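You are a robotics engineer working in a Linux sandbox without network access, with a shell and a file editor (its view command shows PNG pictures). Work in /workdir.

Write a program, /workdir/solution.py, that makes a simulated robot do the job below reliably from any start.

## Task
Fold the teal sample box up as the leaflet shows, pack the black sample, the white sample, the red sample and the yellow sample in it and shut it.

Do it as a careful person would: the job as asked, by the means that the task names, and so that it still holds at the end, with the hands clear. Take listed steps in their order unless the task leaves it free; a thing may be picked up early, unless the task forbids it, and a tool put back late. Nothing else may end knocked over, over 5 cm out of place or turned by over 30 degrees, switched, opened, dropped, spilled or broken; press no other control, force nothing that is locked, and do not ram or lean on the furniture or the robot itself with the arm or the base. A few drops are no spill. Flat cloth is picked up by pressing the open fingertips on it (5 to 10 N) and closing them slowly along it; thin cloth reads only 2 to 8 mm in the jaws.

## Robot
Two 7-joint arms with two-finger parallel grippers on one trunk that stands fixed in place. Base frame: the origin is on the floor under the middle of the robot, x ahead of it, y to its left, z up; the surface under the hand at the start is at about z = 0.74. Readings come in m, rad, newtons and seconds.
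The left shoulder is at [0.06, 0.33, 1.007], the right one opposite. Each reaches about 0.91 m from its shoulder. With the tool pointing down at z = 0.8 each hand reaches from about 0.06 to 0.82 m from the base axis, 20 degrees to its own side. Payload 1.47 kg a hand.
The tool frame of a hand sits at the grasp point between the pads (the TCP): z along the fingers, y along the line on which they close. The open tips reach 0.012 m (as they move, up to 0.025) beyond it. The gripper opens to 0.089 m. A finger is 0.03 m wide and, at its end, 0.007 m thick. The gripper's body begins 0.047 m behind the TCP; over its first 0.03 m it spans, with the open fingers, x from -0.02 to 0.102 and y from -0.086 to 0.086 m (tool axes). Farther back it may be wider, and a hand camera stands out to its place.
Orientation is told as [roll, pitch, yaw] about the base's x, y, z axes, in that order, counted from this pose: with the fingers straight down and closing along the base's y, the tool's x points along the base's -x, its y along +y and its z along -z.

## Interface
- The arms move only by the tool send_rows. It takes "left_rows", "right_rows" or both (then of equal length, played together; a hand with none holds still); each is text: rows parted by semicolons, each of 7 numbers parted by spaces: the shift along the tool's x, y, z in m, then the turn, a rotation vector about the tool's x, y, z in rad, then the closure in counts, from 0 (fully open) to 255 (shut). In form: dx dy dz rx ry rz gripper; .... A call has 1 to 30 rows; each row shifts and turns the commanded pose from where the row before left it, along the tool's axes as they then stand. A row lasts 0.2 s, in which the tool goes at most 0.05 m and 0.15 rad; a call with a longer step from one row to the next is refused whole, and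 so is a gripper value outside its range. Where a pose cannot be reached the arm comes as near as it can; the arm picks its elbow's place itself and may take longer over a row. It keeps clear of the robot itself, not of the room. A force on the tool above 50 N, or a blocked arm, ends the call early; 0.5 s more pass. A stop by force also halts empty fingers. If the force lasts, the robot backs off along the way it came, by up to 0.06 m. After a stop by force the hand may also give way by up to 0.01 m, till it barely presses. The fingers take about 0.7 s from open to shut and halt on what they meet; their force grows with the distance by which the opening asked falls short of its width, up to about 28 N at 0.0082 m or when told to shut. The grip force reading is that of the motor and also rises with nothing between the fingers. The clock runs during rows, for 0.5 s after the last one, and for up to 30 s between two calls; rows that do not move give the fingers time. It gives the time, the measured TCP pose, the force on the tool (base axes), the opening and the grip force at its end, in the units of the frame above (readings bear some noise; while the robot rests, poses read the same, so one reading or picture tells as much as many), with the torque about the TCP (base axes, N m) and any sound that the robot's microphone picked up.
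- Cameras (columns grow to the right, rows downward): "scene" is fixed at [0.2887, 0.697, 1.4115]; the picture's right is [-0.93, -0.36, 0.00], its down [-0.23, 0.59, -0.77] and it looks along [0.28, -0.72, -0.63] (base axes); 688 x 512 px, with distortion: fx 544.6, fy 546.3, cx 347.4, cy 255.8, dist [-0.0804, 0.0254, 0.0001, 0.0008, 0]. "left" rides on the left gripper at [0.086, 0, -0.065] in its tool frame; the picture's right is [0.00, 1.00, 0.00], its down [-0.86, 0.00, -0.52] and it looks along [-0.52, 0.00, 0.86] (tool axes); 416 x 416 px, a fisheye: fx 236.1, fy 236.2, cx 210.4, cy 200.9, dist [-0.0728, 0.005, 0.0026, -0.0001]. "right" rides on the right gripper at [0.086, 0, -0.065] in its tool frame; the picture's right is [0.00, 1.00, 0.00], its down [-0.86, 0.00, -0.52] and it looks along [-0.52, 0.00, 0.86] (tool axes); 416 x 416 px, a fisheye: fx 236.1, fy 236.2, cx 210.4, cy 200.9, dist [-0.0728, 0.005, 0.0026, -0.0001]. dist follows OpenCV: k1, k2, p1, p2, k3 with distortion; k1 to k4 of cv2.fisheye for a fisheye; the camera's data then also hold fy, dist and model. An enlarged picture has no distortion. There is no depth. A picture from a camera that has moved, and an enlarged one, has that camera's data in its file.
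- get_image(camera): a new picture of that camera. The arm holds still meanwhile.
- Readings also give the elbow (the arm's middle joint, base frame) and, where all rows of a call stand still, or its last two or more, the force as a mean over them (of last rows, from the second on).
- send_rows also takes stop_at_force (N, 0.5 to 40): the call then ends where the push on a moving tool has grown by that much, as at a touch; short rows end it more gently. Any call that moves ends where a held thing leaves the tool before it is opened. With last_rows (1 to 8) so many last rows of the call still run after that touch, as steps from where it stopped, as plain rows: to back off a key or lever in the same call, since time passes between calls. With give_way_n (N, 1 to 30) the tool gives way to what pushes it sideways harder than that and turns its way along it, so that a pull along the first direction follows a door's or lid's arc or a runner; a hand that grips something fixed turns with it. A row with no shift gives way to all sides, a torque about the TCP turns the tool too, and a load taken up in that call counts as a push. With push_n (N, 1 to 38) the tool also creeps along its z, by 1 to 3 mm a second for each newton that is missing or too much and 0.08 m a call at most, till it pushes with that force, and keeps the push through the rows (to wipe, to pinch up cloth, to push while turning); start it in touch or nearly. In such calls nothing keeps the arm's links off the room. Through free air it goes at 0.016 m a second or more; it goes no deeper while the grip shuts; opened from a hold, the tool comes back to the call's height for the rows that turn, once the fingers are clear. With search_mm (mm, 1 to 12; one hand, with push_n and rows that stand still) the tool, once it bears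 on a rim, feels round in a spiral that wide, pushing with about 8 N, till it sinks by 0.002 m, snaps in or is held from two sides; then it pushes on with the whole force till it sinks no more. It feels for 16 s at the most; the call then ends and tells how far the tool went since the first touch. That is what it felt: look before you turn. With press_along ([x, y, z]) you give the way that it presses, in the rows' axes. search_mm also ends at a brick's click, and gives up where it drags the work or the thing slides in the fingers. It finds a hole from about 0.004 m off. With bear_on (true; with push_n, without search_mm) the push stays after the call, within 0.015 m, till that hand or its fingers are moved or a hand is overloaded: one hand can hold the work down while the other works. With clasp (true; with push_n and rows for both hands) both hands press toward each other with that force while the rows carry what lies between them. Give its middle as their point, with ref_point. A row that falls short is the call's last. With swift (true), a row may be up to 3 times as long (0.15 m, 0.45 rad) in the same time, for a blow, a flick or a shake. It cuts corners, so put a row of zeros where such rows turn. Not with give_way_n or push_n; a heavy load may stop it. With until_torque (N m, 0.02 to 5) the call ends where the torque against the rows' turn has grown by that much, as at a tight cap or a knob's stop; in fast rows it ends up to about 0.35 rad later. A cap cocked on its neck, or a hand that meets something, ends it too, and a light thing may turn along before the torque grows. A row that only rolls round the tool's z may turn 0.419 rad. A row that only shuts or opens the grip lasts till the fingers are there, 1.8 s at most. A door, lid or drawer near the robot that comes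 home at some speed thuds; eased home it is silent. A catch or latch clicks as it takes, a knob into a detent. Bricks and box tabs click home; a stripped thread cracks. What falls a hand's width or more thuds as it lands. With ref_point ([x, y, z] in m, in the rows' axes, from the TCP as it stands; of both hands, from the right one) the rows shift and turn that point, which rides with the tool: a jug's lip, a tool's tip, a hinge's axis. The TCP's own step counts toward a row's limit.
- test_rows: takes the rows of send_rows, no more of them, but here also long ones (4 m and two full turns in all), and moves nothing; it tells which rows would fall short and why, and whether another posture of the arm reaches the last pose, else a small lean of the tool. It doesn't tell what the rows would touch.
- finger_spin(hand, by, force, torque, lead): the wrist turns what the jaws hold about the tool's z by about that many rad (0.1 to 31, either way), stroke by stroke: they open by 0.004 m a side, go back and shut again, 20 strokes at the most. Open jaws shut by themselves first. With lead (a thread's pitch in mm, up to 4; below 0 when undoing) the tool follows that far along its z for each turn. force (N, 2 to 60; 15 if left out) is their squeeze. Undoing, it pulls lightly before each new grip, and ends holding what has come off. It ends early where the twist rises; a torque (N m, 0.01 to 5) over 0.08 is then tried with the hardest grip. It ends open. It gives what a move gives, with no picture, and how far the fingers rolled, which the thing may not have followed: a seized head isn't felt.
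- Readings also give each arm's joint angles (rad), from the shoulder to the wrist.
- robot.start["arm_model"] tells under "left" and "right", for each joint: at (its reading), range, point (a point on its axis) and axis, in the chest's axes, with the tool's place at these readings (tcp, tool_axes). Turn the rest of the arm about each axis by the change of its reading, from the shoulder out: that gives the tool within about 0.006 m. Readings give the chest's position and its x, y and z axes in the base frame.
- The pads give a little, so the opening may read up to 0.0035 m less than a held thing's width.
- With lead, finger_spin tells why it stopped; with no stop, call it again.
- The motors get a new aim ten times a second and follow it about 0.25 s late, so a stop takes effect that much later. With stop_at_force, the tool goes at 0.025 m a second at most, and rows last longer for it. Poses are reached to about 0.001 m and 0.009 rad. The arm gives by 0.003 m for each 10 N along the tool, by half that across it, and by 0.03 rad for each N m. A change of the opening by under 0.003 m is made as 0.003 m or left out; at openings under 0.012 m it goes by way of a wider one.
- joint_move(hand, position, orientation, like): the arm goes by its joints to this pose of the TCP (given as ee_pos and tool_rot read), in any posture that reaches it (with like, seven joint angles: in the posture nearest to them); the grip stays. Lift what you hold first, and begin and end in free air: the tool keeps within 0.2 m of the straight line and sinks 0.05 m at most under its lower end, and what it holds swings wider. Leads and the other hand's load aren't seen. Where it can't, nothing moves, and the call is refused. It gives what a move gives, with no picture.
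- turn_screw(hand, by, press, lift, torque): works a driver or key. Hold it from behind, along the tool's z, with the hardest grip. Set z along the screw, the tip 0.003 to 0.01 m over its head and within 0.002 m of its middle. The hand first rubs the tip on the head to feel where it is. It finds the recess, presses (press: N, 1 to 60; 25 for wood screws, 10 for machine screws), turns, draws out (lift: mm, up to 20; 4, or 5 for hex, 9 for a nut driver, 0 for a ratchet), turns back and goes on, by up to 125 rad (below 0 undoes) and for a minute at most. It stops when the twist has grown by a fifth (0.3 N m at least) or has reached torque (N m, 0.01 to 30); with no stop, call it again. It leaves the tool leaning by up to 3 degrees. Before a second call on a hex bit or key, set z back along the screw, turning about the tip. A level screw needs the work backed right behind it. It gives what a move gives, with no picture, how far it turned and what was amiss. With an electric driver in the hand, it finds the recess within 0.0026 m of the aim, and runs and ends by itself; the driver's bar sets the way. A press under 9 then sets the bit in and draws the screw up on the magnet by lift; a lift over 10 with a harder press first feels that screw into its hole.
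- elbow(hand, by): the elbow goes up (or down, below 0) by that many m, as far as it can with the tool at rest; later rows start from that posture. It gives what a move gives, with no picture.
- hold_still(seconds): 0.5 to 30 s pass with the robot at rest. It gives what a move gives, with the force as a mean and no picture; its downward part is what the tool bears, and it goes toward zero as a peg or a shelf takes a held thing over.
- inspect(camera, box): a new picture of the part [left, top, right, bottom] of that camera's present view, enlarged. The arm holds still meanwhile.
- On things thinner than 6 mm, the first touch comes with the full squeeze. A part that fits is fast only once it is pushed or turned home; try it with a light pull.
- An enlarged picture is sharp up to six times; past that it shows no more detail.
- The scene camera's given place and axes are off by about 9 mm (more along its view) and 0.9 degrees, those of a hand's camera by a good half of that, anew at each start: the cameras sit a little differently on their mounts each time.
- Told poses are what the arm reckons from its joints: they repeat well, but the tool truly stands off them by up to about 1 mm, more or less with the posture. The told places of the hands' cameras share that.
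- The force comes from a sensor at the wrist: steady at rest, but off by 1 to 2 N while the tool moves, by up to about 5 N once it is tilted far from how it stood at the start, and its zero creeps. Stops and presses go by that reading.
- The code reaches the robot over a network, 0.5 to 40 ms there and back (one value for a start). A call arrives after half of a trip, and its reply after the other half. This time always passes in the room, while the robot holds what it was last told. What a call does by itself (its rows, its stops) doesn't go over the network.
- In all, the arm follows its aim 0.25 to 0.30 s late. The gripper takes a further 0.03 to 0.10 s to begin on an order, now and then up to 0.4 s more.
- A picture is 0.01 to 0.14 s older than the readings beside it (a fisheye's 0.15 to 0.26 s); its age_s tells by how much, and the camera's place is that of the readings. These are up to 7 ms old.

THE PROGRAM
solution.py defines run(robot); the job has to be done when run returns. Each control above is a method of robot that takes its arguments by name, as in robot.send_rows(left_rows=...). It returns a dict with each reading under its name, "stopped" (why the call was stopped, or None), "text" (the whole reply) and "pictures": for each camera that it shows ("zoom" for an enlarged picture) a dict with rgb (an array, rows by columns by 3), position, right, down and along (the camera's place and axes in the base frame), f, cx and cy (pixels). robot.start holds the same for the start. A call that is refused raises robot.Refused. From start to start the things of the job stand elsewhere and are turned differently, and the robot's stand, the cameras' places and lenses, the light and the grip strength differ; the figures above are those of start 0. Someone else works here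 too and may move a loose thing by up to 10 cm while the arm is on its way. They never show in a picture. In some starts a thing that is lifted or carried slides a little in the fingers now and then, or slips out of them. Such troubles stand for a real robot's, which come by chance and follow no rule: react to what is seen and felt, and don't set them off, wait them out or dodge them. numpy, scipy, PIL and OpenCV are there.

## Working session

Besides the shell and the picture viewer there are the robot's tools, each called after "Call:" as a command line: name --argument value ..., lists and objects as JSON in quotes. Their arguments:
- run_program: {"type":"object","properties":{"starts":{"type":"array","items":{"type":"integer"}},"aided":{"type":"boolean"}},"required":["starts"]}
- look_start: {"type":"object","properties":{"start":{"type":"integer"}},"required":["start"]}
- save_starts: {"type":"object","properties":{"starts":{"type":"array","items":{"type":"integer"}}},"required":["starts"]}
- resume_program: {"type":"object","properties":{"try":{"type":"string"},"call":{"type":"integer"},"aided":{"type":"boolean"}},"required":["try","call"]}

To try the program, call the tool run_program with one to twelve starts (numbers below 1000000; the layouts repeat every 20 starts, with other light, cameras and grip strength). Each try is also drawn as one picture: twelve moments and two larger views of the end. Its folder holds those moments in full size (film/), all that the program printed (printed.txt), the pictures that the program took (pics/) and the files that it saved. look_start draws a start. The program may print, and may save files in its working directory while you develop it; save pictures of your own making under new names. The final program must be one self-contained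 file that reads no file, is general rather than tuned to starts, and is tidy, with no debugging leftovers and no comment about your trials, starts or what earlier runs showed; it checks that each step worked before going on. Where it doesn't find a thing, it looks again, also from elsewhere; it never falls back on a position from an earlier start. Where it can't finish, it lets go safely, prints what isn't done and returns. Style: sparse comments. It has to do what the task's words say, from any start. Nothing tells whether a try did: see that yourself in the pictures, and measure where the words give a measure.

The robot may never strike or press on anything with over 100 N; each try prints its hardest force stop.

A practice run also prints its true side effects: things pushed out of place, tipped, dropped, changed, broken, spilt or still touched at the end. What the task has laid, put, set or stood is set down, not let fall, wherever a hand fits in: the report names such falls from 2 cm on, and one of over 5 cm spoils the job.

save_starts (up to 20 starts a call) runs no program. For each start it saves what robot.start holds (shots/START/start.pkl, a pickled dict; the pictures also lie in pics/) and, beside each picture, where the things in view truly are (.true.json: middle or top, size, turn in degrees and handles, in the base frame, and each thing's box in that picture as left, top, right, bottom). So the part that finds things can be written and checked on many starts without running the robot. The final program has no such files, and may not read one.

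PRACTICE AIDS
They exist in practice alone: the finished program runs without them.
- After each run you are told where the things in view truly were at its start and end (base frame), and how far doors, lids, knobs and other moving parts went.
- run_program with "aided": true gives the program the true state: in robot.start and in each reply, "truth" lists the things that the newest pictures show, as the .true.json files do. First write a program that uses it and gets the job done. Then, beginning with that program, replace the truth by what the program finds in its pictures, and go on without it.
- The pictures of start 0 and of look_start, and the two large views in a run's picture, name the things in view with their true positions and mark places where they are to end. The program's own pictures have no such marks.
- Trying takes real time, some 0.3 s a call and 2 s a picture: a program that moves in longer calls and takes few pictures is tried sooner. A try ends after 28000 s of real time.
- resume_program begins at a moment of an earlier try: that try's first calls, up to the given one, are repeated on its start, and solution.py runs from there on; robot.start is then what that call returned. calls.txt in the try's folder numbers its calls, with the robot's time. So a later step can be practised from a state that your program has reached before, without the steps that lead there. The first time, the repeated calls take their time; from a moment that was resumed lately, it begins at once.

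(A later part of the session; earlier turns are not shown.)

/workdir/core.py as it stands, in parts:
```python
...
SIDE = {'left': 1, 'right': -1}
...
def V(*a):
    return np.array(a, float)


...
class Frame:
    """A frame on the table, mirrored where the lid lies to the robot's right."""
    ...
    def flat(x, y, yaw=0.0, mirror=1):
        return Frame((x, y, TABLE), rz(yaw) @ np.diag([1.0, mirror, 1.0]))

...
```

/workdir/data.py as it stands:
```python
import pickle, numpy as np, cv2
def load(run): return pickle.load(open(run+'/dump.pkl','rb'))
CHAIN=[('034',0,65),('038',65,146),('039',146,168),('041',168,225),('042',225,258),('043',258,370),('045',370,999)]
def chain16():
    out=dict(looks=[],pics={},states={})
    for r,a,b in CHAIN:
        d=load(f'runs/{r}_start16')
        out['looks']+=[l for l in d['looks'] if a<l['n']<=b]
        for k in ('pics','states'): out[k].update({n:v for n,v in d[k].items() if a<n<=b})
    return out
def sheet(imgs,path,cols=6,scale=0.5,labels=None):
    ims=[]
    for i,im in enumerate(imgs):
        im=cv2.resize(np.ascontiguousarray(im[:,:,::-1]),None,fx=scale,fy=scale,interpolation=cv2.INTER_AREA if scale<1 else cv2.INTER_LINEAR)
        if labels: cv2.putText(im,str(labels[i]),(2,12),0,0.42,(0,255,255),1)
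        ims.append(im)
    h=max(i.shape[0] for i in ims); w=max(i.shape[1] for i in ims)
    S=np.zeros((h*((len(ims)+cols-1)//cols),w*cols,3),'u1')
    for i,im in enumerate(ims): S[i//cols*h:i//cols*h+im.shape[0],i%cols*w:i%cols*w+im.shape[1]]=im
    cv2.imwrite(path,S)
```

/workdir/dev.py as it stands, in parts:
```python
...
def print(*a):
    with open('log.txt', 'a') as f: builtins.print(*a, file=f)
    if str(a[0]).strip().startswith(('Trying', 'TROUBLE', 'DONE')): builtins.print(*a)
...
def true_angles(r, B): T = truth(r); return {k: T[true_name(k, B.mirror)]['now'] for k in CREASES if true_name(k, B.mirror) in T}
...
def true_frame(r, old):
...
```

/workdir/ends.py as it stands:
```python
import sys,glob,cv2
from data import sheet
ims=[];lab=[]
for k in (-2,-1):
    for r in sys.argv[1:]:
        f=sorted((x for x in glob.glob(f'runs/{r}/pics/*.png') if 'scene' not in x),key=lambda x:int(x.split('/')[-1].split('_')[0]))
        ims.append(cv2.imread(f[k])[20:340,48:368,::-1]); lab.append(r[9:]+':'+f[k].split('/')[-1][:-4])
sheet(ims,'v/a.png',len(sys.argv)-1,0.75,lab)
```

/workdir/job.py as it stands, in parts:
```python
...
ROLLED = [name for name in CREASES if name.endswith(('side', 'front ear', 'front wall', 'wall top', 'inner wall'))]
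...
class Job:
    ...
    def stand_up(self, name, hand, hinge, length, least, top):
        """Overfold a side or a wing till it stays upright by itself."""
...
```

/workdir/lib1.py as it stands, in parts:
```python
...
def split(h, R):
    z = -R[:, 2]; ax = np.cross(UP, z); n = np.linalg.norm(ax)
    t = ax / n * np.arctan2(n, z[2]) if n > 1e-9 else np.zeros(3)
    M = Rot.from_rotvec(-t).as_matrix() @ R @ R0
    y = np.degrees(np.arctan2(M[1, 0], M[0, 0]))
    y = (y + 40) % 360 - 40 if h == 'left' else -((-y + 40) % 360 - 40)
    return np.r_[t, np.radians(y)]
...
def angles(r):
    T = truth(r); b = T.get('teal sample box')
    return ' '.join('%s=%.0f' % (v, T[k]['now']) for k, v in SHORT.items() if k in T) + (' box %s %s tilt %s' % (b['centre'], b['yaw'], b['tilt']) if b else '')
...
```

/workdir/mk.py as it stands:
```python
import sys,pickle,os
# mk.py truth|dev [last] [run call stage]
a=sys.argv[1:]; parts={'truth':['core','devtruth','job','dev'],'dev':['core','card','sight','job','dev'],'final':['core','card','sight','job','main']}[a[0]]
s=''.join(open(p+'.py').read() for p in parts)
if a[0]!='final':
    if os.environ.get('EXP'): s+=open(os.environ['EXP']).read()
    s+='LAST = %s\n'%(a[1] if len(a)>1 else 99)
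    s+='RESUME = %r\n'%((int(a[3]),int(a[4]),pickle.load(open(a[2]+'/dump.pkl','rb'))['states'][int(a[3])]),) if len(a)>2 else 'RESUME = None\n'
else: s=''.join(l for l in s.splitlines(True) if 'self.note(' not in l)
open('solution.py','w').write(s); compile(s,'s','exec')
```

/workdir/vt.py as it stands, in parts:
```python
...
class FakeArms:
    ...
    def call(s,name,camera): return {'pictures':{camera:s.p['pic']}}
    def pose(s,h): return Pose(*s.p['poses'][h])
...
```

View /workdir/v/a.png

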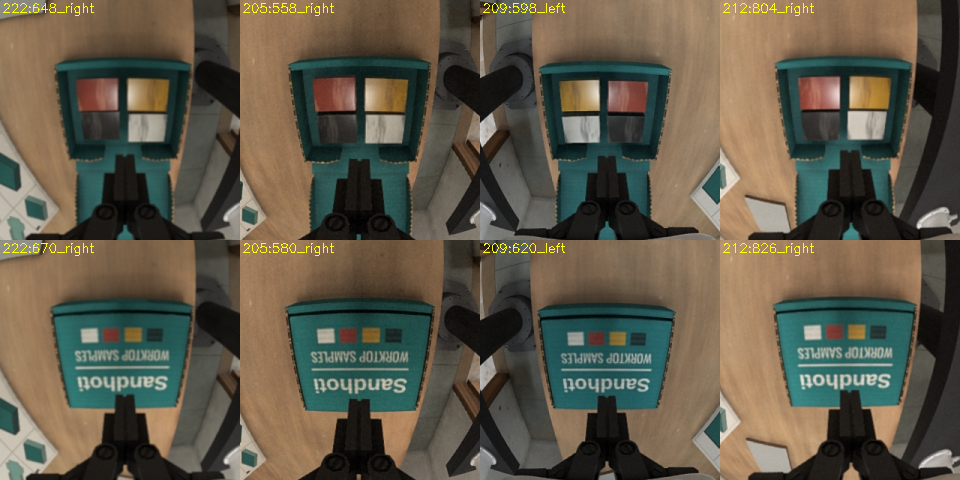

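Call:
run_program --starts '[207,210,213,214,215,216]'

```text
start 207: the program ran to its end; ended at 854 s after 424 calls; force stops 0; side effects: sample box lid is still touched; pressed on entry door frame with the arm or base; picture: runs/069_start207/film.png
truly, at the start (base frame, m): teal sample box middle [0.582, -0.102, 0.741], turned -1.0 degrees; black sample middle [0.731, 0.239, 0.761], turned -7.0 degrees; teal sample box inside top [0.582, -0.1, 0.743], turned -1.0 degrees; white sample middle [0.742, 0.334, 0.761], turned -7.0 degrees; red sample middle [0.716, -0.438, 0.761], turned 122.0 degrees; yellow sample middle [0.634, -0.489, 0.761], turned 122.0 degrees; teal sample box left lid wing middle [0.484, 0.098, 0.741], turned to 0.0 degrees (shut 90.0, open 0.0); teal sample box left back ear middle [0.473, -0.001, 0.741], turned to 0.0 degrees (shut 90.0, open 0.0); teal sample box lid middle [0.584, 0.094, 0.741], turned to 0.0 degrees (shut 90.0, open 0.0); teal sample box lid flap middle [0.585, 0.185, 0.741], turned to 0.0 degrees (shut 90.0, open 0.0); teal sample box back wall middle [0.583, -0.001, 0.741], turned to -0.0 degrees (shut 90.0, open 0.0); teal sample box left front ear middle [0.471, -0.203, 0.741], turned to -0.0 degrees (shut 90.0, open 0.0); teal sample box left side middle [0.472, -0.101, 0.741], turned to 0.0 degrees (shut 90.0, open 0.0); teal sample box right lid wing middle [0.685, 0.096, 0.741], turned to 0.0 degrees (shut 90.0, open 0.0); teal sample box inner wall middle [0.581, -0.257, 0.741], turned to 0.0 degrees (shut 90.0, open 0.0); teal sample box wall top middle [0.581, -0.23, 0.741], turned to -0.0 degrees (shut 90.0, open 0.0)
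truly, at the end (base frame, m): teal sample box middle [0.435, -0.128, 0.75], turned 5.0 degrees; black sample middle [0.731, 0.239, 0.761], turned -7.0 degrees; teal sample box inside top [0.435, -0.126, 0.751], turned 5.0 degrees; white sample middle [0.742, 0.334, 0.761], turned -7.0 degrees; red sample middle [0.716, -0.438, 0.761], turned 122.0 degrees; yellow sample middle [0.634, -0.489, 0.761], turned 122.0 degrees; teal sample box lid middle [0.418, 0.067, 0.743], turned to 1.5 degrees (shut 90.0, open 0.0); teal sample box back wall middle [0.427, -0.028, 0.742], turned to 5.7 degrees (shut 90.0, open 0.0); teal sample box left back ear middle [0.369, -0.056, 0.766], turned to 86.7 degrees (shut 90.0, open 0.0); teal sample box right lid wing middle [0.498, 0.077, 0.761], turned to 96.0 degrees (shut 90.0, open 0.0); teal sample box right back ear middle [0.488, -0.045, 0.766], turned to 84.7 degrees (shut 90.0, open 0.0); teal sample box left lid wing middle [0.318, 0.062, 0.743], turned to 0.0 degrees (shut 90.0, open 0.0); teal sample box lid flap middle [0.411, 0.151, 0.76], turned to 49.6 degrees (shut 90.0, open 0.0); teal sample box left side middle [0.348, -0.133, 0.774], turned to 89.4 degrees (shut 90.0, open 0.0); teal sample box right side middle [0.521, -0.118, 0.774], turned to 89.7 degrees (shut 90.0, open 0.0); teal sample box inner wall middle [0.441, -0.194, 0.781], turned to 90.3 degrees (shut 90.0, open 0.0)
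truly, parts that move: teal sample box left lid wing turns from 90 (shut) to 0 (open) degrees: 0 at the start, 0 to 0 on the way, 0 at the end; teal sample box left back ear turns from 90 (shut) to 0 (open) degrees: 0 at the start, -38.8 to 158.1 on the way, 86.7 at the end; teal sample box lid turns from 90 (shut) to 0 (open) degrees: 0 at the start, 0 to 5.7 on the way, 1.5 at the end; teal sample box lid flap turns from 90 (shut) to 0 (open) degrees: 0 at the start, 0 to 100.2 on the way, 49.6 at the end; teal sample box back wall turns from 90 (shut) to 0 (open) degrees: -0 at the start, -0.1 to 90.5 on the way, 5.7 at the end; teal sample box left front ear turns from 90 (shut) to 0 (open) degrees: -0 at the start, -38.8 to 158.4 on the way, 89.6 at the end; teal sample box left side turns from 90 (shut) to 0 (open) degrees: 0 at the start, 0 to 149.1 on the way, 89.4 at the end; teal sample box right lid wing turns from 90 (shut) to 0 (open) degrees: 0 at the start, 0 to 163.2 on the way, 96 at the end
Trying folding the wings again: the left hand cannot reach a pose.
Stopped: stopped in row 10 (left hand): the arm was blocked (upper arm on something outside); the commanded pose is now the measured one. Not done: folding the wings, raising the lid, packing the black sample, packing the white sample, packing the red sample, packing the yellow sample, shutting the lid.

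start 210: the program ran to its end; ended at 1137 s after 536 calls; force stops 0; side effects: none; picture: runs/069_start210/film.png
truly, at the start (base frame, m): teal sample box middle [0.507, -0.115, 0.741], turned 33.0 degrees; black sample middle [0.544, 0.305, 0.761], turned -82.0 degrees; teal sample box inside top [0.506, -0.113, 0.743], turned 33.0 degrees; white sample middle [0.639, 0.319, 0.761], turned -82.0 degrees; red sample middle [0.646, -0.419, 0.761], turned -81.0 degrees; yellow sample middle [0.741, -0.405, 0.761], turned -81.0 degrees; teal sample box right lid wing middle [0.483, 0.107, 0.741], turned to 0.0 degrees (shut 90.0, open 0.0); teal sample box lid flap middle [0.351, 0.127, 0.741], turned to 0.0 degrees (shut 90.0, open 0.0); teal sample box lid middle [0.401, 0.051, 0.741], turned to -0.0 degrees (shut 90.0, open 0.0); teal sample box right back ear middle [0.546, 0.03, 0.741], turned to 0.0 degrees (shut 90.0, open 0.0); teal sample box back wall middle [0.452, -0.03, 0.741], turned to -0.0 degrees (shut 90.0, open 0.0); teal sample box left lid wing middle [0.315, -0.001, 0.741], turned to 0.0 degrees (shut 90.0, open 0.0); parts board middle [0.592, 0.312, 0.746], turned -82.0 degrees; teal sample box left back ear middle [0.36, -0.09, 0.741], turned to 0.0 degrees (shut 90.0, open 0.0); teal sample box right side middle [0.6, -0.055, 0.741], turned to -0.0 degrees (shut 90.0, open 0.0); teal sample box left side middle [0.414, -0.174, 0.741], turned to 0.0 degrees (shut 90.0, open 0.0)
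truly, at the end (base frame, m): teal sample box middle [0.458, -0.095, 0.741], turned 2.0 degrees; black sample middle [0.497, -0.064, 0.752], turned -179.0 degrees; teal sample box inside top [0.458, -0.094, 0.743], turned 2.0 degrees; white sample middle [0.418, -0.061, 0.752], turned -178.0 degrees; teal sample box wall top middle [0.46, -0.169, 0.79], turned to 85.4 degrees (shut 90.0, open 0.0); teal sample box front wall middle [0.46, -0.172, 0.766], turned to 89.4 degrees (shut 90.0, open 0.0); parts board middle [0.592, 0.312, 0.746], turned -82.0 degrees; teal sample box lid flap middle [0.46, -0.161, 0.771], turned to 88.4 degrees (shut 90.0, open 0.0); teal sample box inner wall middle [0.46, -0.165, 0.766], turned to 93.7 degrees (shut 90.0, open 0.0); teal sample box lid middle [0.458, -0.089, 0.79], turned to 91.3 degrees (shut 90.0, open 0.0); teal sample box left lid wing middle [0.377, -0.094, 0.772], turned to 93.9 degrees (shut 90.0, open 0.0); teal sample box left side middle [0.371, -0.098, 0.766], turned to 89.1 degrees (shut 90.0, open 0.0); parts board middle [0.693, -0.412, 0.746], turned -81.0 degrees; teal sample box right lid wing middle [0.538, -0.09, 0.772], turned to 94.7 degrees (shut 90.0, open 0.0); teal sample box right side middle [0.545, -0.093, 0.766], turned to 89.2 degrees (shut 90.0, open 0.0)
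truly, parts that move: teal sample box right lid wing turns from 90 (shut) to 0 (open) degrees: 0 at the start, 0 to 162.7 on the way, 94.7 at the end; teal sample box lid flap turns from 90 (shut) to 0 (open) degrees: 0 at the start, 0 to 104.2 on the way, 88.4 at the end; teal sample box lid turns from 90 (shut) to 0 (open) degrees: -0 at the start, -0.1 to 91.3 on the way, 91.3 at the end; teal sample box right back ear turns from 90 (shut) to 0 (open) degrees: 0 at the start, -34.9 to 155.2 on the way, 89.5 at the end; teal sample box back wall turns from 90 (shut) to 0 (open) degrees: -0 at the start, -0.1 to 90.5 on the way, 88.3 at the end; teal sample box left lid wing turns from 90 (shut) to 0 (open) degrees: 0 at the start, 0 to 157 on the way, 93.9 at the end; teal sample box left back ear turns from 90 (shut) to 0 (open) degrees: 0 at the start, -34 to 157.1 on the way, 89.4 at the end; teal sample box right side turns from 90 (shut) to 0 (open) degrees: -0 at the start, -0 to 148.3 on the way, 89.2 at the end
The box is folded, packed and shut.

start 213: the program ran to its end; ended at 1163 s after 557 calls; force stops 0; side effects: none; picture: runs/069_start213/film.png
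truly, at the start (base frame, m): teal sample box middle [0.578, -0.01, 0.741], turned 21.0 degrees; black sample middle [0.694, 0.426, 0.761], turned 103.0 degrees; teal sample box inside top [0.577, -0.008, 0.743], turned 21.0 degrees; white sample middle [0.601, 0.405, 0.761], turned 103.0 degrees; red sample middle [0.597, -0.332, 0.761], turned -118.0 degrees; yellow sample middle [0.682, -0.377, 0.761], turned -118.0 degrees; teal sample box left lid wing middle [0.413, 0.141, 0.741], turned to 0.0 degrees (shut 90.0, open 0.0); teal sample box lid flap middle [0.476, 0.259, 0.741], turned to 0.0 degrees (shut 90.0, open 0.0); teal sample box lid middle [0.508, 0.174, 0.741], turned to 0.0 degrees (shut 90.0, open 0.0); teal sample box left back ear middle [0.439, 0.045, 0.741], turned to 0.0 degrees (shut 90.0, open 0.0); teal sample box back wall middle [0.542, 0.084, 0.741], turned to -0.0 degrees (shut 90.0, open 0.0); teal sample box right lid wing middle [0.601, 0.212, 0.741], turned to 0.0 degrees (shut 90.0, open 0.0); teal sample box left side middle [0.474, -0.049, 0.741], turned to 0.0 degrees (shut 90.0, open 0.0); teal sample box right back ear middle [0.645, 0.123, 0.741], turned to 0.0 degrees (shut 90.0, open 0.0); teal sample box left front ear middle [0.511, -0.145, 0.741], turned to -0.0 degrees (shut 90.0, open 0.0); teal sample box front wall middle [0.614, -0.104, 0.741], turned to -0.0 degrees (shut 90.0, open 0.0)
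truly, at the end (base frame, m): teal sample box middle [0.517, -0.06, 0.741], turned 0.0 degrees; black sample middle [0.559, -0.029, 0.752], turned 1.0 degrees; teal sample box inside top [0.517, -0.058, 0.743], turned 0.0 degrees; white sample middle [0.478, -0.031, 0.752], turned 3.0 degrees; parts board middle [0.639, -0.355, 0.746], turned -118.0 degrees; parts board middle [0.649, 0.414, 0.746], turned 104.0 degrees; teal sample box wall top middle [0.517, -0.133, 0.79], turned to 90.1 degrees (shut 90.0, open 0.0); teal sample box front wall middle [0.517, -0.137, 0.766], turned to 89.4 degrees (shut 90.0, open 0.0); teal sample box inner wall middle [0.517, -0.13, 0.766], turned to 89.1 degrees (shut 90.0, open 0.0); teal sample box lid flap middle [0.517, -0.125, 0.77], turned to 87.1 degrees (shut 90.0, open 0.0); teal sample box left lid wing middle [0.436, -0.056, 0.771], turned to 94.2 degrees (shut 90.0, open 0.0); teal sample box left side middle [0.43, -0.06, 0.766], turned to 89.2 degrees (shut 90.0, open 0.0); teal sample box lid middle [0.517, -0.053, 0.79], turned to 92.4 degrees (shut 90.0, open 0.0); teal sample box right lid wing middle [0.597, -0.056, 0.772], turned to 95.7 degrees (shut 90.0, open 0.0)
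truly, parts that move: teal sample box left lid wing turns from 90 (shut) to 0 (open) degrees: 0 at the start, 0 to 158.2 on the way, 94.2 at the end; teal sample box lid flap turns from 90 (shut) to 0 (open) degrees: 0 at the start, 0 to 106.7 on the way, 87.1 at the end; teal sample box lid turns from 90 (shut) to 0 (open) degrees: 0 at the start, -0.1 to 92.4 on the way, 92.4 at the end; teal sample box left back ear turns from 90 (shut) to 0 (open) degrees: 0 at the start, -38.5 to 156.8 on the way, 89.4 at the end; teal sample box back wall turns from 90 (shut) to 0 (open) degrees: -0 at the start, -0.1 to 90.5 on the way, 87.4 at the end; teal sample box right lid wing turns from 90 (shut) to 0 (open) degrees: 0 at the start, 0 to 160.4 on the way, 95.7 at the end; teal sample box left side turns from 90 (shut) to 0 (open) degrees: 0 at the start, 0 to 149.1 on the way, 89.2 at the end; teal sample box right back ear turns from 90 (shut) to 0 (open) degrees: 0 at the start, -50.2 to 158.4 on the way, 89.4 at the end
The box is folded, packed and shut.

start 214: the program ran to its end; ended at 1332 s after 670 calls; force stops 0; side effects: none; picture: runs/069_start214/film.png
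truly, at the start (base frame, m): teal sample box middle [0.555, 0.015, 0.741], turned -1.0 degrees; black sample middle [0.654, 0.528, 0.761], turned 151.0 degrees; teal sample box inside top [0.555, 0.017, 0.743], turned -1.0 degrees; white sample middle [0.607, 0.444, 0.761], turned 151.0 degrees; red sample middle [0.57, -0.375, 0.761], turned -17.0 degrees; yellow sample middle [0.599, -0.284, 0.761], turned -17.0 degrees; parts board middle [0.585, -0.329, 0.746], turned -17.0 degrees; teal sample box inner wall middle [0.554, -0.14, 0.741], turned to 0.0 degrees (shut 90.0, open 0.0); teal sample box wall top middle [0.554, -0.113, 0.741], turned to -0.0 degrees (shut 90.0, open 0.0); teal sample box front wall middle [0.554, -0.085, 0.741], turned to -0.0 degrees (shut 90.0, open 0.0); teal sample box right front ear middle [0.665, -0.088, 0.741], turned to -0.0 degrees (shut 90.0, open 0.0); teal sample box left lid wing middle [0.457, 0.216, 0.741], turned to 0.0 degrees (shut 90.0, open 0.0); teal sample box left back ear middle [0.446, 0.117, 0.741], turned to 0.0 degrees (shut 90.0, open 0.0); teal sample box left front ear middle [0.444, -0.086, 0.741], turned to -0.0 degrees (shut 90.0, open 0.0); teal sample box lid middle [0.557, 0.212, 0.741], turned to 0.0 degrees (shut 90.0, open 0.0); teal sample box back wall middle [0.556, 0.116, 0.741], turned to -0.0 degrees (shut 90.0, open 0.0)
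truly, at the end (base frame, m): teal sample box middle [0.415, -0.058, 0.741], turned -1.0 degrees; black sample middle [0.45, -0.028, 0.752], turned -1.0 degrees; teal sample box inside top [0.415, -0.056, 0.743], turned -1.0 degrees; white sample middle [0.377, -0.026, 0.752], turned -1.0 degrees; teal sample box wall top middle [0.414, -0.132, 0.79], turned to 86.4 degrees (shut 90.0, open 0.0); parts board middle [0.585, -0.329, 0.746], turned -17.0 degrees; teal sample box front wall middle [0.414, -0.135, 0.766], turned to 89.4 degrees (shut 90.0, open 0.0); teal sample box inner wall middle [0.414, -0.128, 0.766], turned to 92.8 degrees (shut 90.0, open 0.0); teal sample box lid flap middle [0.414, -0.124, 0.77], turned to 88.8 degrees (shut 90.0, open 0.0); parts board middle [0.63, 0.486, 0.746], turned 151.0 degrees; teal sample box lid middle [0.415, -0.052, 0.789], turned to 91.1 degrees (shut 90.0, open 0.0); teal sample box left lid wing middle [0.335, -0.054, 0.771], turned to 94.4 degrees (shut 90.0, open 0.0); teal sample box left side middle [0.328, -0.057, 0.766], turned to 89.1 degrees (shut 90.0, open 0.0); teal sample box right lid wing middle [0.495, -0.056, 0.771], turned to 95.6 degrees (shut 90.0, open 0.0)
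truly, parts that move: teal sample box inner wall turns from 90 (shut) to 0 (open) degrees: 0 at the start, 0 to 108.9 on the way, 92.8 at the end; teal sample box wall top turns from 90 (shut) to 0 (open) degrees: -0 at the start, -0 to 97.6 on the way, 86.4 at the end; teal sample box front wall turns from 90 (shut) to 0 (open) degrees: -0 at the start, -0 to 90.8 on the way, 89.4 at the end; teal sample box right front ear turns from 90 (shut) to 0 (open) degrees: -0 at the start, -41.2 to 155.5 on the way, 89.6 at the end; teal sample box left lid wing turns from 90 (shut) to 0 (open) degrees: 0 at the start, 0 to 157.8 on the way, 94.4 at the end; teal sample box left back ear turns from 90 (shut) to 0 (open) degrees: 0 at the start, -34.5 to 157.2 on the way, 89.5 at the end; teal sample box left front ear turns from 90 (shut) to 0 (open) degrees: -0 at the start, -34.5 to 156 on the way, 89.6 at the end; teal sample box lid turns from 90 (shut) to 0 (open) degrees: 0 at the start, 0 to 91.1 on the way, 91.1 at the end
The box is folded, packed and shut.

start 215: the program ran to its end; ended at 1139 s after 559 calls; force stops 0; side effects: none; picture: runs/069_start215/film.png
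truly, at the start (base frame, m): teal sample box middle [0.499, -0.054, 0.741], turned 29.0 degrees; black sample middle [0.688, 0.377, 0.761], turned 124.0 degrees; teal sample box inside top [0.498, -0.052, 0.743], turned 29.0 degrees; white sample middle [0.609, 0.323, 0.761], turned 124.0 degrees; red sample middle [0.499, -0.526, 0.761], turned 19.0 degrees; yellow sample middle [0.467, -0.436, 0.761], turned 19.0 degrees; teal sample box lid middle [0.405, 0.118, 0.741], turned to -0.0 degrees (shut 90.0, open 0.0); teal sample box back wall middle [0.451, 0.035, 0.741], turned to -0.0 degrees (shut 90.0, open 0.0); teal sample box right lid wing middle [0.491, 0.169, 0.741], turned to 0.0 degrees (shut 90.0, open 0.0); teal sample box right back ear middle [0.548, 0.087, 0.741], turned to 0.0 degrees (shut 90.0, open 0.0); teal sample box lid flap middle [0.361, 0.198, 0.741], turned to 0.0 degrees (shut 90.0, open 0.0); teal sample box left lid wing middle [0.315, 0.073, 0.741], turned to 0.0 degrees (shut 90.0, open 0.0); teal sample box left back ear middle [0.354, -0.019, 0.741], turned to 0.0 degrees (shut 90.0, open 0.0); teal sample box right side middle [0.596, -0.001, 0.741], turned to -0.0 degrees (shut 90.0, open 0.0); teal sample box left front ear middle [0.451, -0.197, 0.741], turned to -0.0 degrees (shut 90.0, open 0.0); teal sample box left side middle [0.402, -0.107, 0.741], turned to 0.0 degrees (shut 90.0, open 0.0)
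truly, at the end (base frame, m): teal sample box middle [0.467, -0.06, 0.741], turned -2.0 degrees; black sample middle [0.503, -0.027, 0.752], turned -1.0 degrees; teal sample box inside top [0.467, -0.058, 0.743], turned -2.0 degrees; white sample middle [0.43, -0.025, 0.752], turned -2.0 degrees; parts board middle [0.483, -0.481, 0.746], turned 20.0 degrees; teal sample box wall top middle [0.465, -0.133, 0.79], turned to 90.0 degrees (shut 90.0, open 0.0); teal sample box front wall middle [0.464, -0.136, 0.766], turned to 89.4 degrees (shut 90.0, open 0.0); teal sample box inner wall middle [0.465, -0.129, 0.766], turned to 89.2 degrees (shut 90.0, open 0.0); teal sample box lid flap middle [0.465, -0.125, 0.77], turned to 87.0 degrees (shut 90.0, open 0.0); parts board middle [0.649, 0.349, 0.746], turned 125.0 degrees; teal sample box lid middle [0.467, -0.053, 0.79], turned to 92.6 degrees (shut 90.0, open 0.0); teal sample box left lid wing middle [0.386, -0.053, 0.771], turned to 94.2 degrees (shut 90.0, open 0.0); teal sample box left side middle [0.38, -0.057, 0.766], turned to 89.3 degrees (shut 90.0, open 0.0); teal sample box right lid wing middle [0.547, -0.058, 0.771], turned to 94.8 degrees (shut 90.0, open 0.0); teal sample box right side middle [0.553, -0.062, 0.766], turned to 89.8 degrees (shut 90.0, open 0.0)
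truly, parts that move: teal sample box lid turns from 90 (shut) to 0 (open) degrees: -0 at the start, -0 to 92.6 on the way, 92.6 at the end; teal sample box back wall turns from 90 (shut) to 0 (open) degrees: -0 at the start, -0 to 90.5 on the way, 87.4 at the end; teal sample box right lid wing turns from 90 (shut) to 0 (open) degrees: 0 at the start, 0 to 158.7 on the way, 94.8 at the end; teal sample box right back ear turns from 90 (shut) to 0 (open) degrees: 0 at the start, -44.9 to 159.1 on the way, 89.4 at the end; teal sample box lid flap turns from 90 (shut) to 0 (open) degrees: 0 at the start, 0 to 108.2 on the way, 87 at the end; teal sample box left lid wing turns from 90 (shut) to 0 (open) degrees: 0 at the start, 0 to 157.6 on the way, 94.2 at the end; teal sample box left back ear turns from 90 (shut) to 0 (open) degrees: 0 at the start, -34.3 to 154.3 on the way, 89.4 at the end; teal sample box right side turns from 90 (shut) to 0 (open) degrees: -0 at the start, -0 to 150.7 on the way, 89.8 at the end
The box is folded, packed and shut.

start 216: the program ran to its end; ended at 1320 s after 652 calls; force stops 0; side effects: none; picture: runs/069_start216/film.png
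truly, at the start (base frame, m): teal sample box middle [0.457, 0.031, 0.741], turned 14.0 degrees; black sample middle [0.399, 0.427, 0.761], turned -94.0 degrees; teal sample box inside top [0.456, 0.033, 0.743], turned 14.0 degrees; white sample middle [0.495, 0.421, 0.761], turned -94.0 degrees; red sample middle [0.667, -0.289, 0.761], turned 105.0 degrees; yellow sample middle [0.574, -0.314, 0.761], turned 105.0 degrees; teal sample box inner wall middle [0.494, -0.119, 0.741], turned to 0.0 degrees (shut 90.0, open 0.0); teal sample box wall top middle [0.487, -0.093, 0.741], turned to -0.0 degrees (shut 90.0, open 0.0); teal sample box front wall middle [0.481, -0.066, 0.741], turned to -0.0 degrees (shut 90.0, open 0.0); teal sample box left front ear middle [0.374, -0.095, 0.741], turned to -0.0 degrees (shut 90.0, open 0.0); teal sample box left side middle [0.349, 0.005, 0.741], turned to 0.0 degrees (shut 90.0, open 0.0); teal sample box lid middle [0.409, 0.222, 0.741], turned to 0.0 degrees (shut 90.0, open 0.0); teal sample box right front ear middle [0.588, -0.041, 0.741], turned to -0.0 degrees (shut 90.0, open 0.0); teal sample box back wall middle [0.432, 0.129, 0.741], turned to -0.0 degrees (shut 90.0, open 0.0); teal sample box right lid wing middle [0.506, 0.249, 0.741], turned to 0.0 degrees (shut 90.0, open 0.0); teal sample box left lid wing middle [0.311, 0.201, 0.741], turned to 0.0 degrees (shut 90.0, open 0.0)
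truly, at the end (base frame, m): teal sample box middle [0.417, -0.06, 0.741], turned 1.0 degrees; black sample middle [0.457, -0.029, 0.752], turned -180.0 degrees; teal sample box inside top [0.417, -0.058, 0.743], turned 1.0 degrees; white sample middle [0.378, -0.027, 0.752], turned -180.0 degrees; parts board middle [0.447, 0.423, 0.746], turned -94.0 degrees; teal sample box wall top middle [0.418, -0.133, 0.79], turned to 86.5 degrees (shut 90.0, open 0.0); teal sample box front wall middle [0.418, -0.136, 0.766], turned to 89.4 degrees (shut 90.0, open 0.0); teal sample box inner wall middle [0.418, -0.129, 0.766], turned to 92.6 degrees (shut 90.0, open 0.0); teal sample box lid flap middle [0.418, -0.125, 0.771], turned to 87.2 degrees (shut 90.0, open 0.0); parts board middle [0.621, -0.302, 0.746], turned 105.0 degrees; teal sample box left lid wing middle [0.335, -0.057, 0.772], turned to 92.4 degrees (shut 90.0, open 0.0); teal sample box left side middle [0.33, -0.061, 0.766], turned to 89.6 degrees (shut 90.0, open 0.0); teal sample box lid middle [0.417, -0.052, 0.79], turned to 92.4 degrees (shut 90.0, open 0.0)
truly, parts that move: teal sample box inner wall turns from 90 (shut) to 0 (open) degrees: 0 at the start, 0 to 108.7 on the way, 92.6 at the end; teal sample box wall top turns from 90 (shut) to 0 (open) degrees: -0 at the start, -0 to 97.7 on the way, 86.5 at the end; teal sample box front wall turns from 90 (shut) to 0 (open) degrees: -0 at the start, -0 to 90.7 on the way, 89.4 at the end; teal sample box left front ear turns from 90 (shut) to 0 (open) degrees: -0 at the start, -45.1 to 156.2 on the way, 89.6 at the end; teal sample box left side turns from 90 (shut) to 0 (open) degrees: 0 at the start, 0 to 150.7 on the way, 89.6 at the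 end; teal sample box lid turns from 90 (shut) to 0 (open) degrees: 0 at the start, 0 to 92.4 on the way, 92.4 at the end; teal sample box right front ear turns from 90 (shut) to 0 (open) degrees: -0 at the start, -42.9 to 156 on the way, 89.6 at the end; teal sample box back wall turns from 90 (shut) to 0 (open) degrees: -0 at the start, -0 to 90.5 on the way, 87.3 at the end
The box is folded, packed and shut.
```

```bash
cd /workdir && cmp solution.py final_v3.py && python3 ends.py 069_start210 069_start213 069_start214 069_start215 069_start216; cat runs/069_start207/printed.txt; tail -45 runs/069_start207/calls.txt | tr '\n' ';'; ls runs/069_start207/pics/*.png | tail -8; ls runs/069_start207/film
```

```text
Trying folding the wings again: the left hand cannot reach a pose.
Stopped: stopped in row 10 (left hand): the arm was blocked (upper arm on something outside); the commanded pose is now the measured one. Not done: folding the wings, raising the lid, packing the black sample, packing the white sample, packing the red sample, packing the yellow sample, shutting the lid.
380 765.5 s send_rows;381 766.4 s send_rows;382 767.4 s send_rows;383 768.3 s send_rows;384 769.3 s send_rows;385 769.3 s get_image;386 772.0 s send_rows;387 772.8 s send_rows;388 773.5 s send_rows;389 774.8 s send_rows;390 777.2 s send_rows;391 781.3 s send_rows;392 785.3 s send_rows;393 787.8 s send_rows;394 789.5 s send_rows;395 789.5 s get_image;396 790.9 s send_rows;397 791.7 s send_rows;398 795.8 s send_rows;399 796.6 s send_rows;400 799.1 s send_rows;401 800.1 s hold_still;402 802.6 s send_rows;403 803.6 s send_rows;404 804.5 s send_rows;405 805.5 s send_rows;406 806.2 s send_rows;407 807.4 s send_rows;408 807.4 s get_image;409 808.8 s send_rows;410 811.1 s send_rows;411 816.7 s send_rows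;412 817.6 s send_rows;413 818.4 s send_rows;414 830.9 s hold_still;415 834.8 s send_rows;416 836.6 s send_rows;417 836.6 s get_image;418 843.4 s send_rows;419 844.7 s send_rows;420 844.7 s get_image;421 846.6 s send_rows;422 847.6 s send_rows;423 851.7 s send_rows;424 853.8 s send_rows;runs/069_start207/pics/404_right.png
runs/069_start207/pics/416_right.png
runs/069_start207/pics/418_right.png
runs/069_start207/pics/434_left.png
runs/069_start207/pics/444_left.png
runs/069_start207/pics/458_left.png
runs/069_start207/pics/467_left.png
runs/069_start207/pics/470_left.png
00_0s.png
01_41s.png
02_68s.png
03_116s.png
04_148s.png
05_212s.png
06_269s.png
07_381s.png
08_472s.png
09_650s.png
10_761s.png
11_854s.png
```

View /workdir/v/a.png

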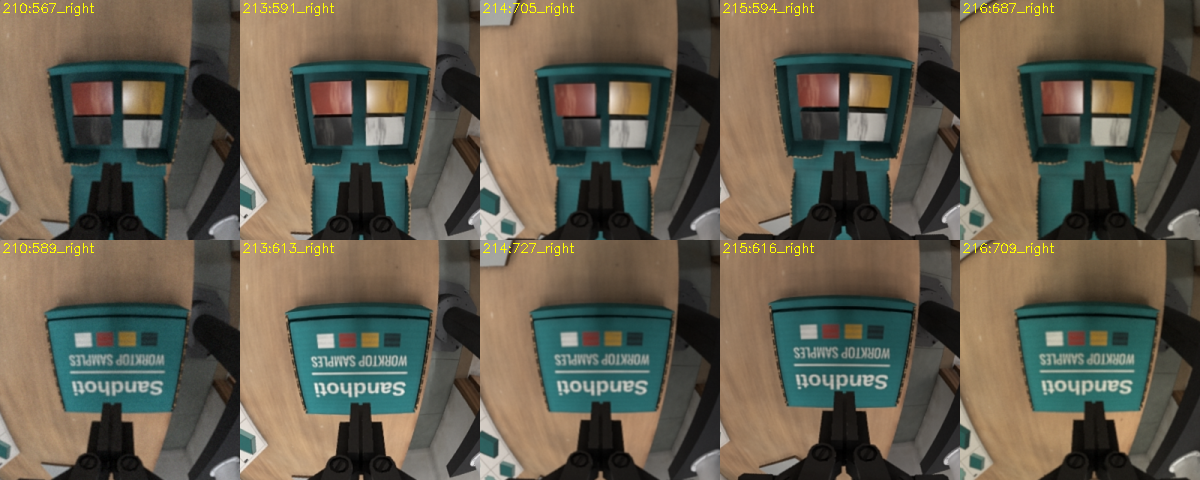

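View /workdir/runs/069_start207/film.png

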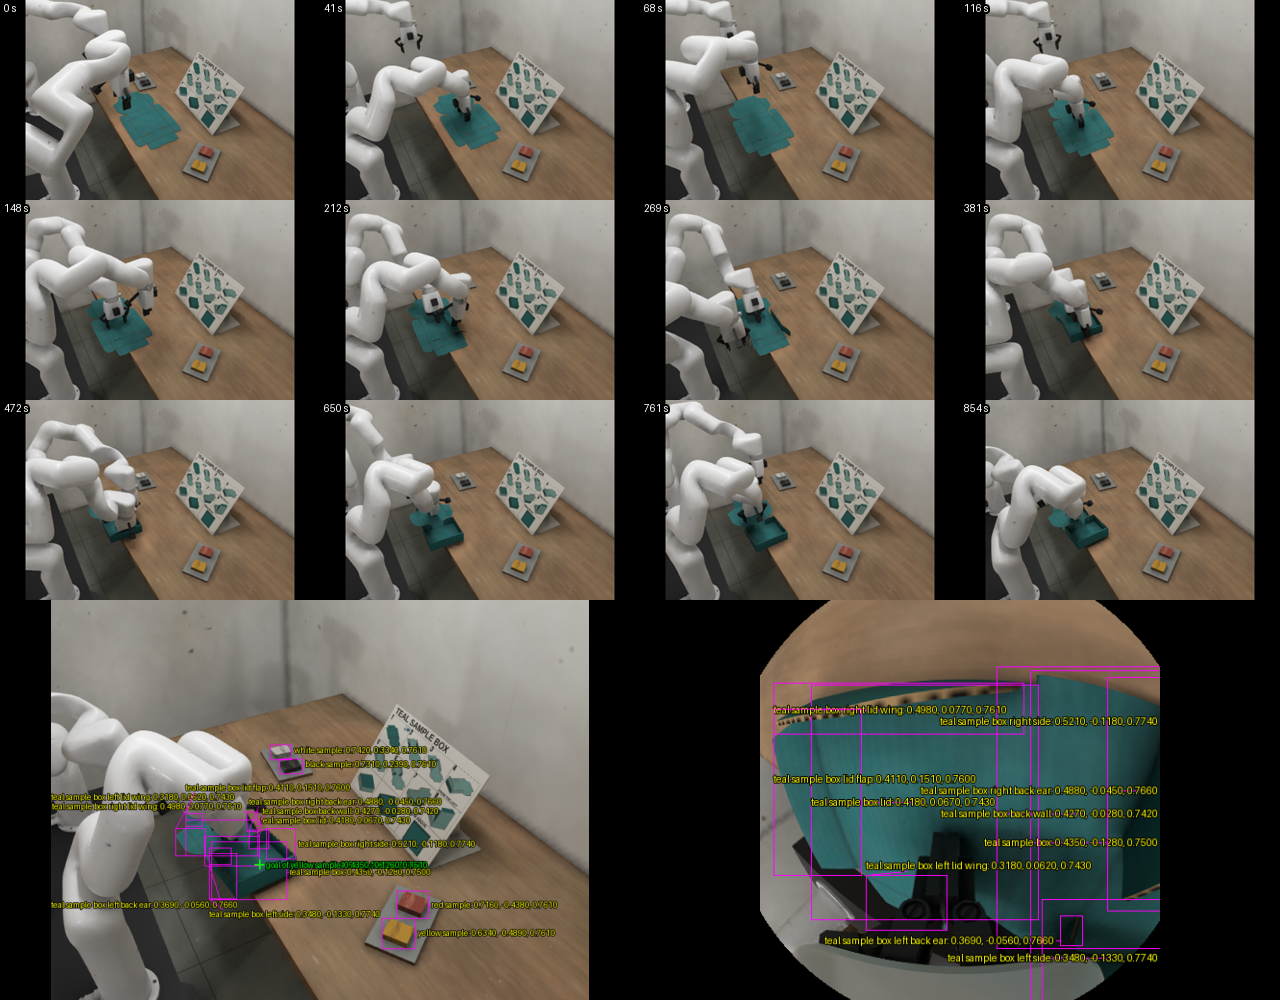

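```bash
cd /workdir && sed -n 1,42p dev.py | cut -c1-260; sed -n 60,110p dev.py | cut -c1-260; cat flt.py; python3 - <<'E'
import json
for n in ('418_right','434_left','444_left','458_left','467_left','470_left'):
    j=json.load(open(f'/workdir/runs/069_start207/pics/{n}.json')); print(n,j['position'],j['along'])
E
```

```text
import pickle, traceback, sys, builtins
def print(*a):
    with open('log.txt', 'a') as f: builtins.print(*a, file=f)
    if str(a[0]).strip().startswith(('Trying', 'TROUBLE', 'DONE')): builtins.print(*a)
def truth(r): return {t['name'].replace('teal sample box ', ''): t for t in r.get('truth') or []}
def true_name(k, m):
    n, f = ('left', 'right')[::m]
    return k.replace('near', n).replace('far', f).replace('wing', 'lid wing').replace('flap', 'lid flap')
def true_angles(r, B): T = truth(r); return {k: T[true_name(k, B.mirror)]['now'] for k in CREASES if true_name(k, B.mirror) in T}
def true_sample(t): return Frame(V(*t['centre']) * 1000 + 9 * UP, rz(t['yaw']))
def true_frame(r, old):
    T = truth(r); ys = []
    for k, off in (('left side', 90), ('right side', 90), ('front wall', 0), ('back wall', 0), ('lid', 0), ('lid flap', 0), ('wall top', 0), ('inner wall', 0)):
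        if k in T: ys.append(heading(T[k]['axis']) - off)
    b = T.get('teal sample box'); y0 = b['yaw'] if b else old.yaw + (180 if old.mirror < 0 else 0)
    if not ys: return old
    yaw = y0 + np.mean([wrap(y - y0, 180) for y in ys] + ([0] * 4 if b else []))
    os_ = [V(*b['centre'][:2])] if b else []
    for k, v in (('left side', (-86.3, 0)), ('right side', (86.3, 0)), ('front wall', (0, -76.5)), ('back wall', (0, 76.5))):
        if k in T: os_.append(V(*T[k]['pivot'][:2]) - rz(yaw)[:2, :2] @ V(*v) / 1000)
    if not os_: return old
    return Frame.flat(*np.mean(os_, 0) * 1000, wrap(yaw, 180), 1 if cos(yaw) > 0 else -1)
def short(k): return ''.join(w[0] for w in k.split()).upper()
def _note(s, *a): s.last = a
Eyes.note = _note
class Dev(Job):
    shown = {}
    def state(s):
        t = true_angles(s.arms.now, s.box); ch = {k: v for k, v in t.items() if abs(v - s.shown.get(k, 0)) > 1.5}; s.shown.update(ch)
        b = truth(s.arms.now).get('teal sample box', {})
        return ' '.join('%s=%.0f' % (short(k), v) for k, v in ch.items()) + (' tilt%d' % b['tilt'] if b.get('tilt') else '')
    def note(s, hand, *more): print('  *%d %s F%s w%.1f' % (N[0], s.state(), np.round(s.arms.force(hand)).astype(int), s.arms.pose(hand).opening), *more)
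    def look(s, hand, *free, **k):
        before = (s.box, dict(s.angles)); n0 = N[0] + 1
        try: Job.look(s, hand, *free, **k)
        finally:
            LOOKS.append(dict(n=n0, hand=hand, free=free, k=k, box=(before[0].origin, before[0].R), angles=before[1], stage=STAGE[0])); s.keep()
        T = true_frame(s.arms.now, s.box); t = true_angles(s.arms.now, s.box); e = T.local(s.box.origin)
        err = ' '.join('%s:%.0f(%+.0f)' % (short(f), s.angles[f], s.angles[f] - t[f] if f in t else 99) for f in free)
        print('  %d%s in%.0f y%.0f %.1f e(%.1f %.1f %.1f) s%.2f %s | %s' % (N[0], '' if N[0] == n0 else ' AGAIN', s.inset(0), s.table.local(s.box.origin)[1], s.box.yaw - s.table.yaw, e[0], e[1], s.box.yaw - T.yaw, s.eyes.last[0], err, s.state()))
    def recover(s, c):
        print('  RECOVER', N[0], [f.name for f in traceback.extract_tb(sys.exc_info()[2])][1:], s.state() if s.box else ''); Job.recover(s, c)
                if t: p = Pose(*TRUTHS[n][1][hand]); rel.append((n, (V(*t['centre']) * 1000 - p.p) @ p.R, t['tilt']))
            print('   held', ' '.join('%d:%s/%d' % (n, np.round(r).astype(int), a) for i, (n, r, a) in enumerate(rel) if i == 0 or 1.5 < np.linalg.norm(r - rel[i - 1][1]) and n < N[0] - 1))
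    def keep(s):
        if s.table: STATES[N[0]] = pickle.dumps(dict(box=(s.box.origin, s.box.R), table=(s.table.origin, s.table.R), station=s.station, holder=s.holder, lid_held=s.lid_held, unloaded=s.unloaded, angles=s.angles, samples={k: (v.origin, v.R) for k, v in s.sample
N = [0]; JOINTS = {}; LOOKS = []; PICS = {}; STATES = {}; TRUTHS = {}; STAGE = ['']
def run(robot):
    job = Dev(robot); call = job.arms.call; first = 0
    def logged(name, **k):
        r = call(name, **k); N[0] += 1; JOINTS[N[0]] = {h: np.degrees(job.arms.now[h + '_joint angles']) for h in SIDE}
        if name == 'joint_move': print('  UNWIND', N[0], k['hand'][0], np.round(JOINTS.get(N[0] - 1, JOINTS[N[0]])[k['hand']][:5]).astype(int), np.round(JOINTS[N[0]][k['hand']][:5]).astype(int), round(np.linalg.norm(job.arms.pose(k['hand']).p - job.arms.aim[k[
        if name == 'get_image': PICS[N[0]] = dict(cam=k['camera'], pic=r['pictures'][k['camera']], truth=r.get('truth'), poses={h: tuple(job.arms.pose(h)) for h in SIDE}, aim={h: tuple(job.arms.aim[h]) for h in SIDE}, stage=STAGE[0])
        if r.get('truth'): TRUTHS[N[0]] = (r['truth'], {h: tuple(job.arms.pose(h)) for h in SIDE}, {h: job.arms.force(h) for h in SIDE})
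        for l in r['text'].split('\n'):
            if name != 'get_image' and l.strip() and not l.startswith(('left_', 'right_', 'chest', 'time', 'left joints allow', 'right joints allow', 'stops so far')) and 'as much as was asked' not in l and 'left the tool' not in l: print('  NOTE[%d]' % N[0], 
        return r
    job.arms.call = logged
    if RESUME:
        N[0], first, st = RESUME; st = pickle.loads(st)
        job.box, job.table, job.angles = Frame(*st['box']), Frame(*st['table']), st['angles']; job.samples = {k: Frame(*v) for k, v in st['samples'].items()}
        job.lid_held = st.get('lid_held', first == 9); job.arms.clicks = 2 * (first > 5); job.locked = ROLLED * (first > 5); job.station = st.get('station', -60.0); job.holder = st.get('holder', 'right'); job.unloaded = st.get('unloaded', -3.0); job.lid_hand, 
        job.eyes.gains = st.get('gains', {})
        if st['mount'] is not None: job.eyes.mount = st['mount']
    try:
        for i, (name, stage, cr) in enumerate(job.stages()):
            if not first <= i < LAST: continue
            print('[%d] %s @%d' % (i, name, N[0])); STAGE[0] = name
            if job.box: job.keep()
            job.attempt(name, stage, cr)
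        print('DONE', N[0])
    except Trouble as e: print('TROUBLE', N[0], e, [f.name for f in traceback.extract_tb(e.__traceback__)][1:], job.state() if job.box else '')
    finally:
        if job.box: job.keep()
        pickle.dump(dict(looks=LOOKS, pics=PICS, states=STATES, truths=TRUTHS, joints=JOINTS), open('dump.pkl', 'wb'))
import sys,re
for r in sys.argv[1:]:
    print('==',r); st=''
    for l in open('runs/'+r+'/log.txt'):
        l=l.rstrip()
        if l.startswith('['): st=l[:4]; continue
        m=re.search(r'e\((\S+) (\S+) (\S+)\) s(\S+)',l)
        odd=m and (not st.startswith('[0]') and max(abs(float(m[1])),abs(float(m[2])))>4.5 or float(m[4])<0.88)
        f=re.search(r'F\[ *(\S+) +(\S+) +(\S+)\]',l)
        big=f and 'w88' not in l and max(abs(int(v)) for v in f.groups())>13
        if odd or big or re.search('AGAIN|Trying|RECOVER|NOTE|TROUBLE|station',l) or st.startswith('[5]'): print(st,l[:150])
418_right [0.5326, -0.1299, 1.1169] [-0.5174, -0.0089, -0.8558]
434_left [0.4371, 0.1625, 0.9556] [0.5148, 0.0133, -0.8571]
444_left [0.4401, 0.1655, 0.9532] [0.5168, 0.0176, -0.8559]
458_left [0.4339, 0.1668, 0.9535] [0.5159, 0.0334, -0.856]
467_left [0.4338, 0.1673, 0.9534] [0.5165, 0.032, -0.8557]
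470_left [0.3857, 0.1646, 0.9531] [-0.5166, -0.0384, -0.8554]
```

View /workdir/runs/069_start207/film/11_854s.png

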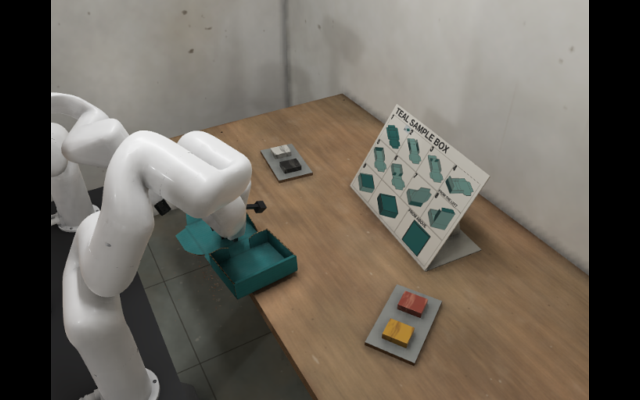

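```bash
cd /workdir && cat > probe.py <<'E'

def run(robot):
    job = Dev(robot); call = job.arms.call
    def J(h='left'): return np.round(np.degrees(job.arms.now[h + '_joint angles'])).astype(int), np.round(job.arms.pose(h).p), np.round(V(*job.arms.now[h + '_elbow']) * 1000)
    def logged(name, **k):
        r = call(name, **k); N[0] += 1
        builtins.print(N[0], name, *J(), [l[:230] for l in r['text'].split('\n') if name != 'get_image' and l.strip() and not l.startswith(('left_', 'right_', 'chest', 'time', 'left joints allow', 'right joints allow', 'stops so far')) and 'as much as was asked' not in l])
        return r
    job.arms.call = logged
    builtins.print(*J(), *J('right'))
    N[0] = 417
    job.box = true_frame(robot.start, None); job.table = Frame.flat(400, 0); job.station = -58
    job.angles.update({k: 90.0 for k in ROLLED}); job.angles.update({'near back ear': 86, 'far back ear': 86}); job.angles.update(true_angles(robot.start, job.box))
    job.locked = ROLLED; job.lid_held = True; job.holder = 'right'; job.unloaded = -3.0
    job.eyes.mount = {h: np.zeros(6) for h in SIDE}
    builtins.print(job.box.origin, job.box.yaw)
    try:
        job.stand_up('near wing', 'left', V(-82, 230, 1.5), 41, 90.5, 159)
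    except Trouble as e: builtins.print('TROUBLE', e)
E
EXP=probe.py python3 mk.py dev && python3 - <<'E'
import pickle,glob,numpy as np
for r in sorted(glob.glob('/workdir/runs/059*')+glob.glob('/workdir/runs/06[06]*')):
    try: d=pickle.load(open(r+'/dump.pkl','rb'))
    except Exception: continue
    ls=[l for l in d['looks'] if 'near wing' in l['free']]
    if ls:
        n=ls[0]['n']; h=ls[0]['hand']; print(r[14:],h,'box',np.round(ls[0]['box'][0][:2]))
        for k in (n-3,n,n+1,n+2): print('    ',k,np.round(d['joints'][k][h]).astype(int))
E
```

```text
059_start48 left box [ 427. -195.]
     365 [ -13   20   43  111  -17   55 -142]
     368 [-24 -41  63 146  41  62  11]
     369 [-21 -49  96 153  62  33  25]
     370 [-31 -48 111 151  72  25  20]
059_start78 left box [ 432. -128.]
     361 [  -7   11   27  118   -7   52 -154]
     364 [-16 -41  48 155  35  61   9]
     365 [  0 -23  66 169  10  14  59]
     366 [  6   2  41 161 -76  17 123]
060_start63 left box [ 437. -130.]
     368 [  -5   13   25  116   -7   53 -155]
     371 [-12 -36  45 154  29  57  11]
     372 [ -6 -24  72 168  19  13  50]
     373 [  5   4  41 160 -78  17 123]
060_start66 right box [391. 126.]
     369 [  13    2    7  129    0   50 -156]
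     372 [ -3 -49  42 161  35  64  16]
     373 [ 21 -23  51 172  -5  18  80]
     374 [ 27  -2  30 165 -68  18 128]
060_start72 left box [ 349. -135.]
     629 [-13 -49  -3 148  -2  81  76]
     632 [ 35 -43   8 165   7  57  37]
     633 [ 80 -21 -16 172 -53  30 111]
     634 [ 74  -5 -14 169 -72  19 129]
066_start71 left box [ 377. -130.]
     474 [-21 -38   6 142   4  76  72]
     477 [ 21 -39  17 162  13  56  28]
     478 [ 62 -19  -3 171 -49  25 103]
     479 [ 54  -3   0 167 -74  17 126]
066_start92 left box [ 341. -147.]
     547 [ -8 -23  34 150  16  51 102]
     550 [ 25 -42  19 164  15  57  29]
     551 [ 74 -19  -8 171 -50  27 108]
     552 [ 67  -4  -5 167 -72  18 128]
```

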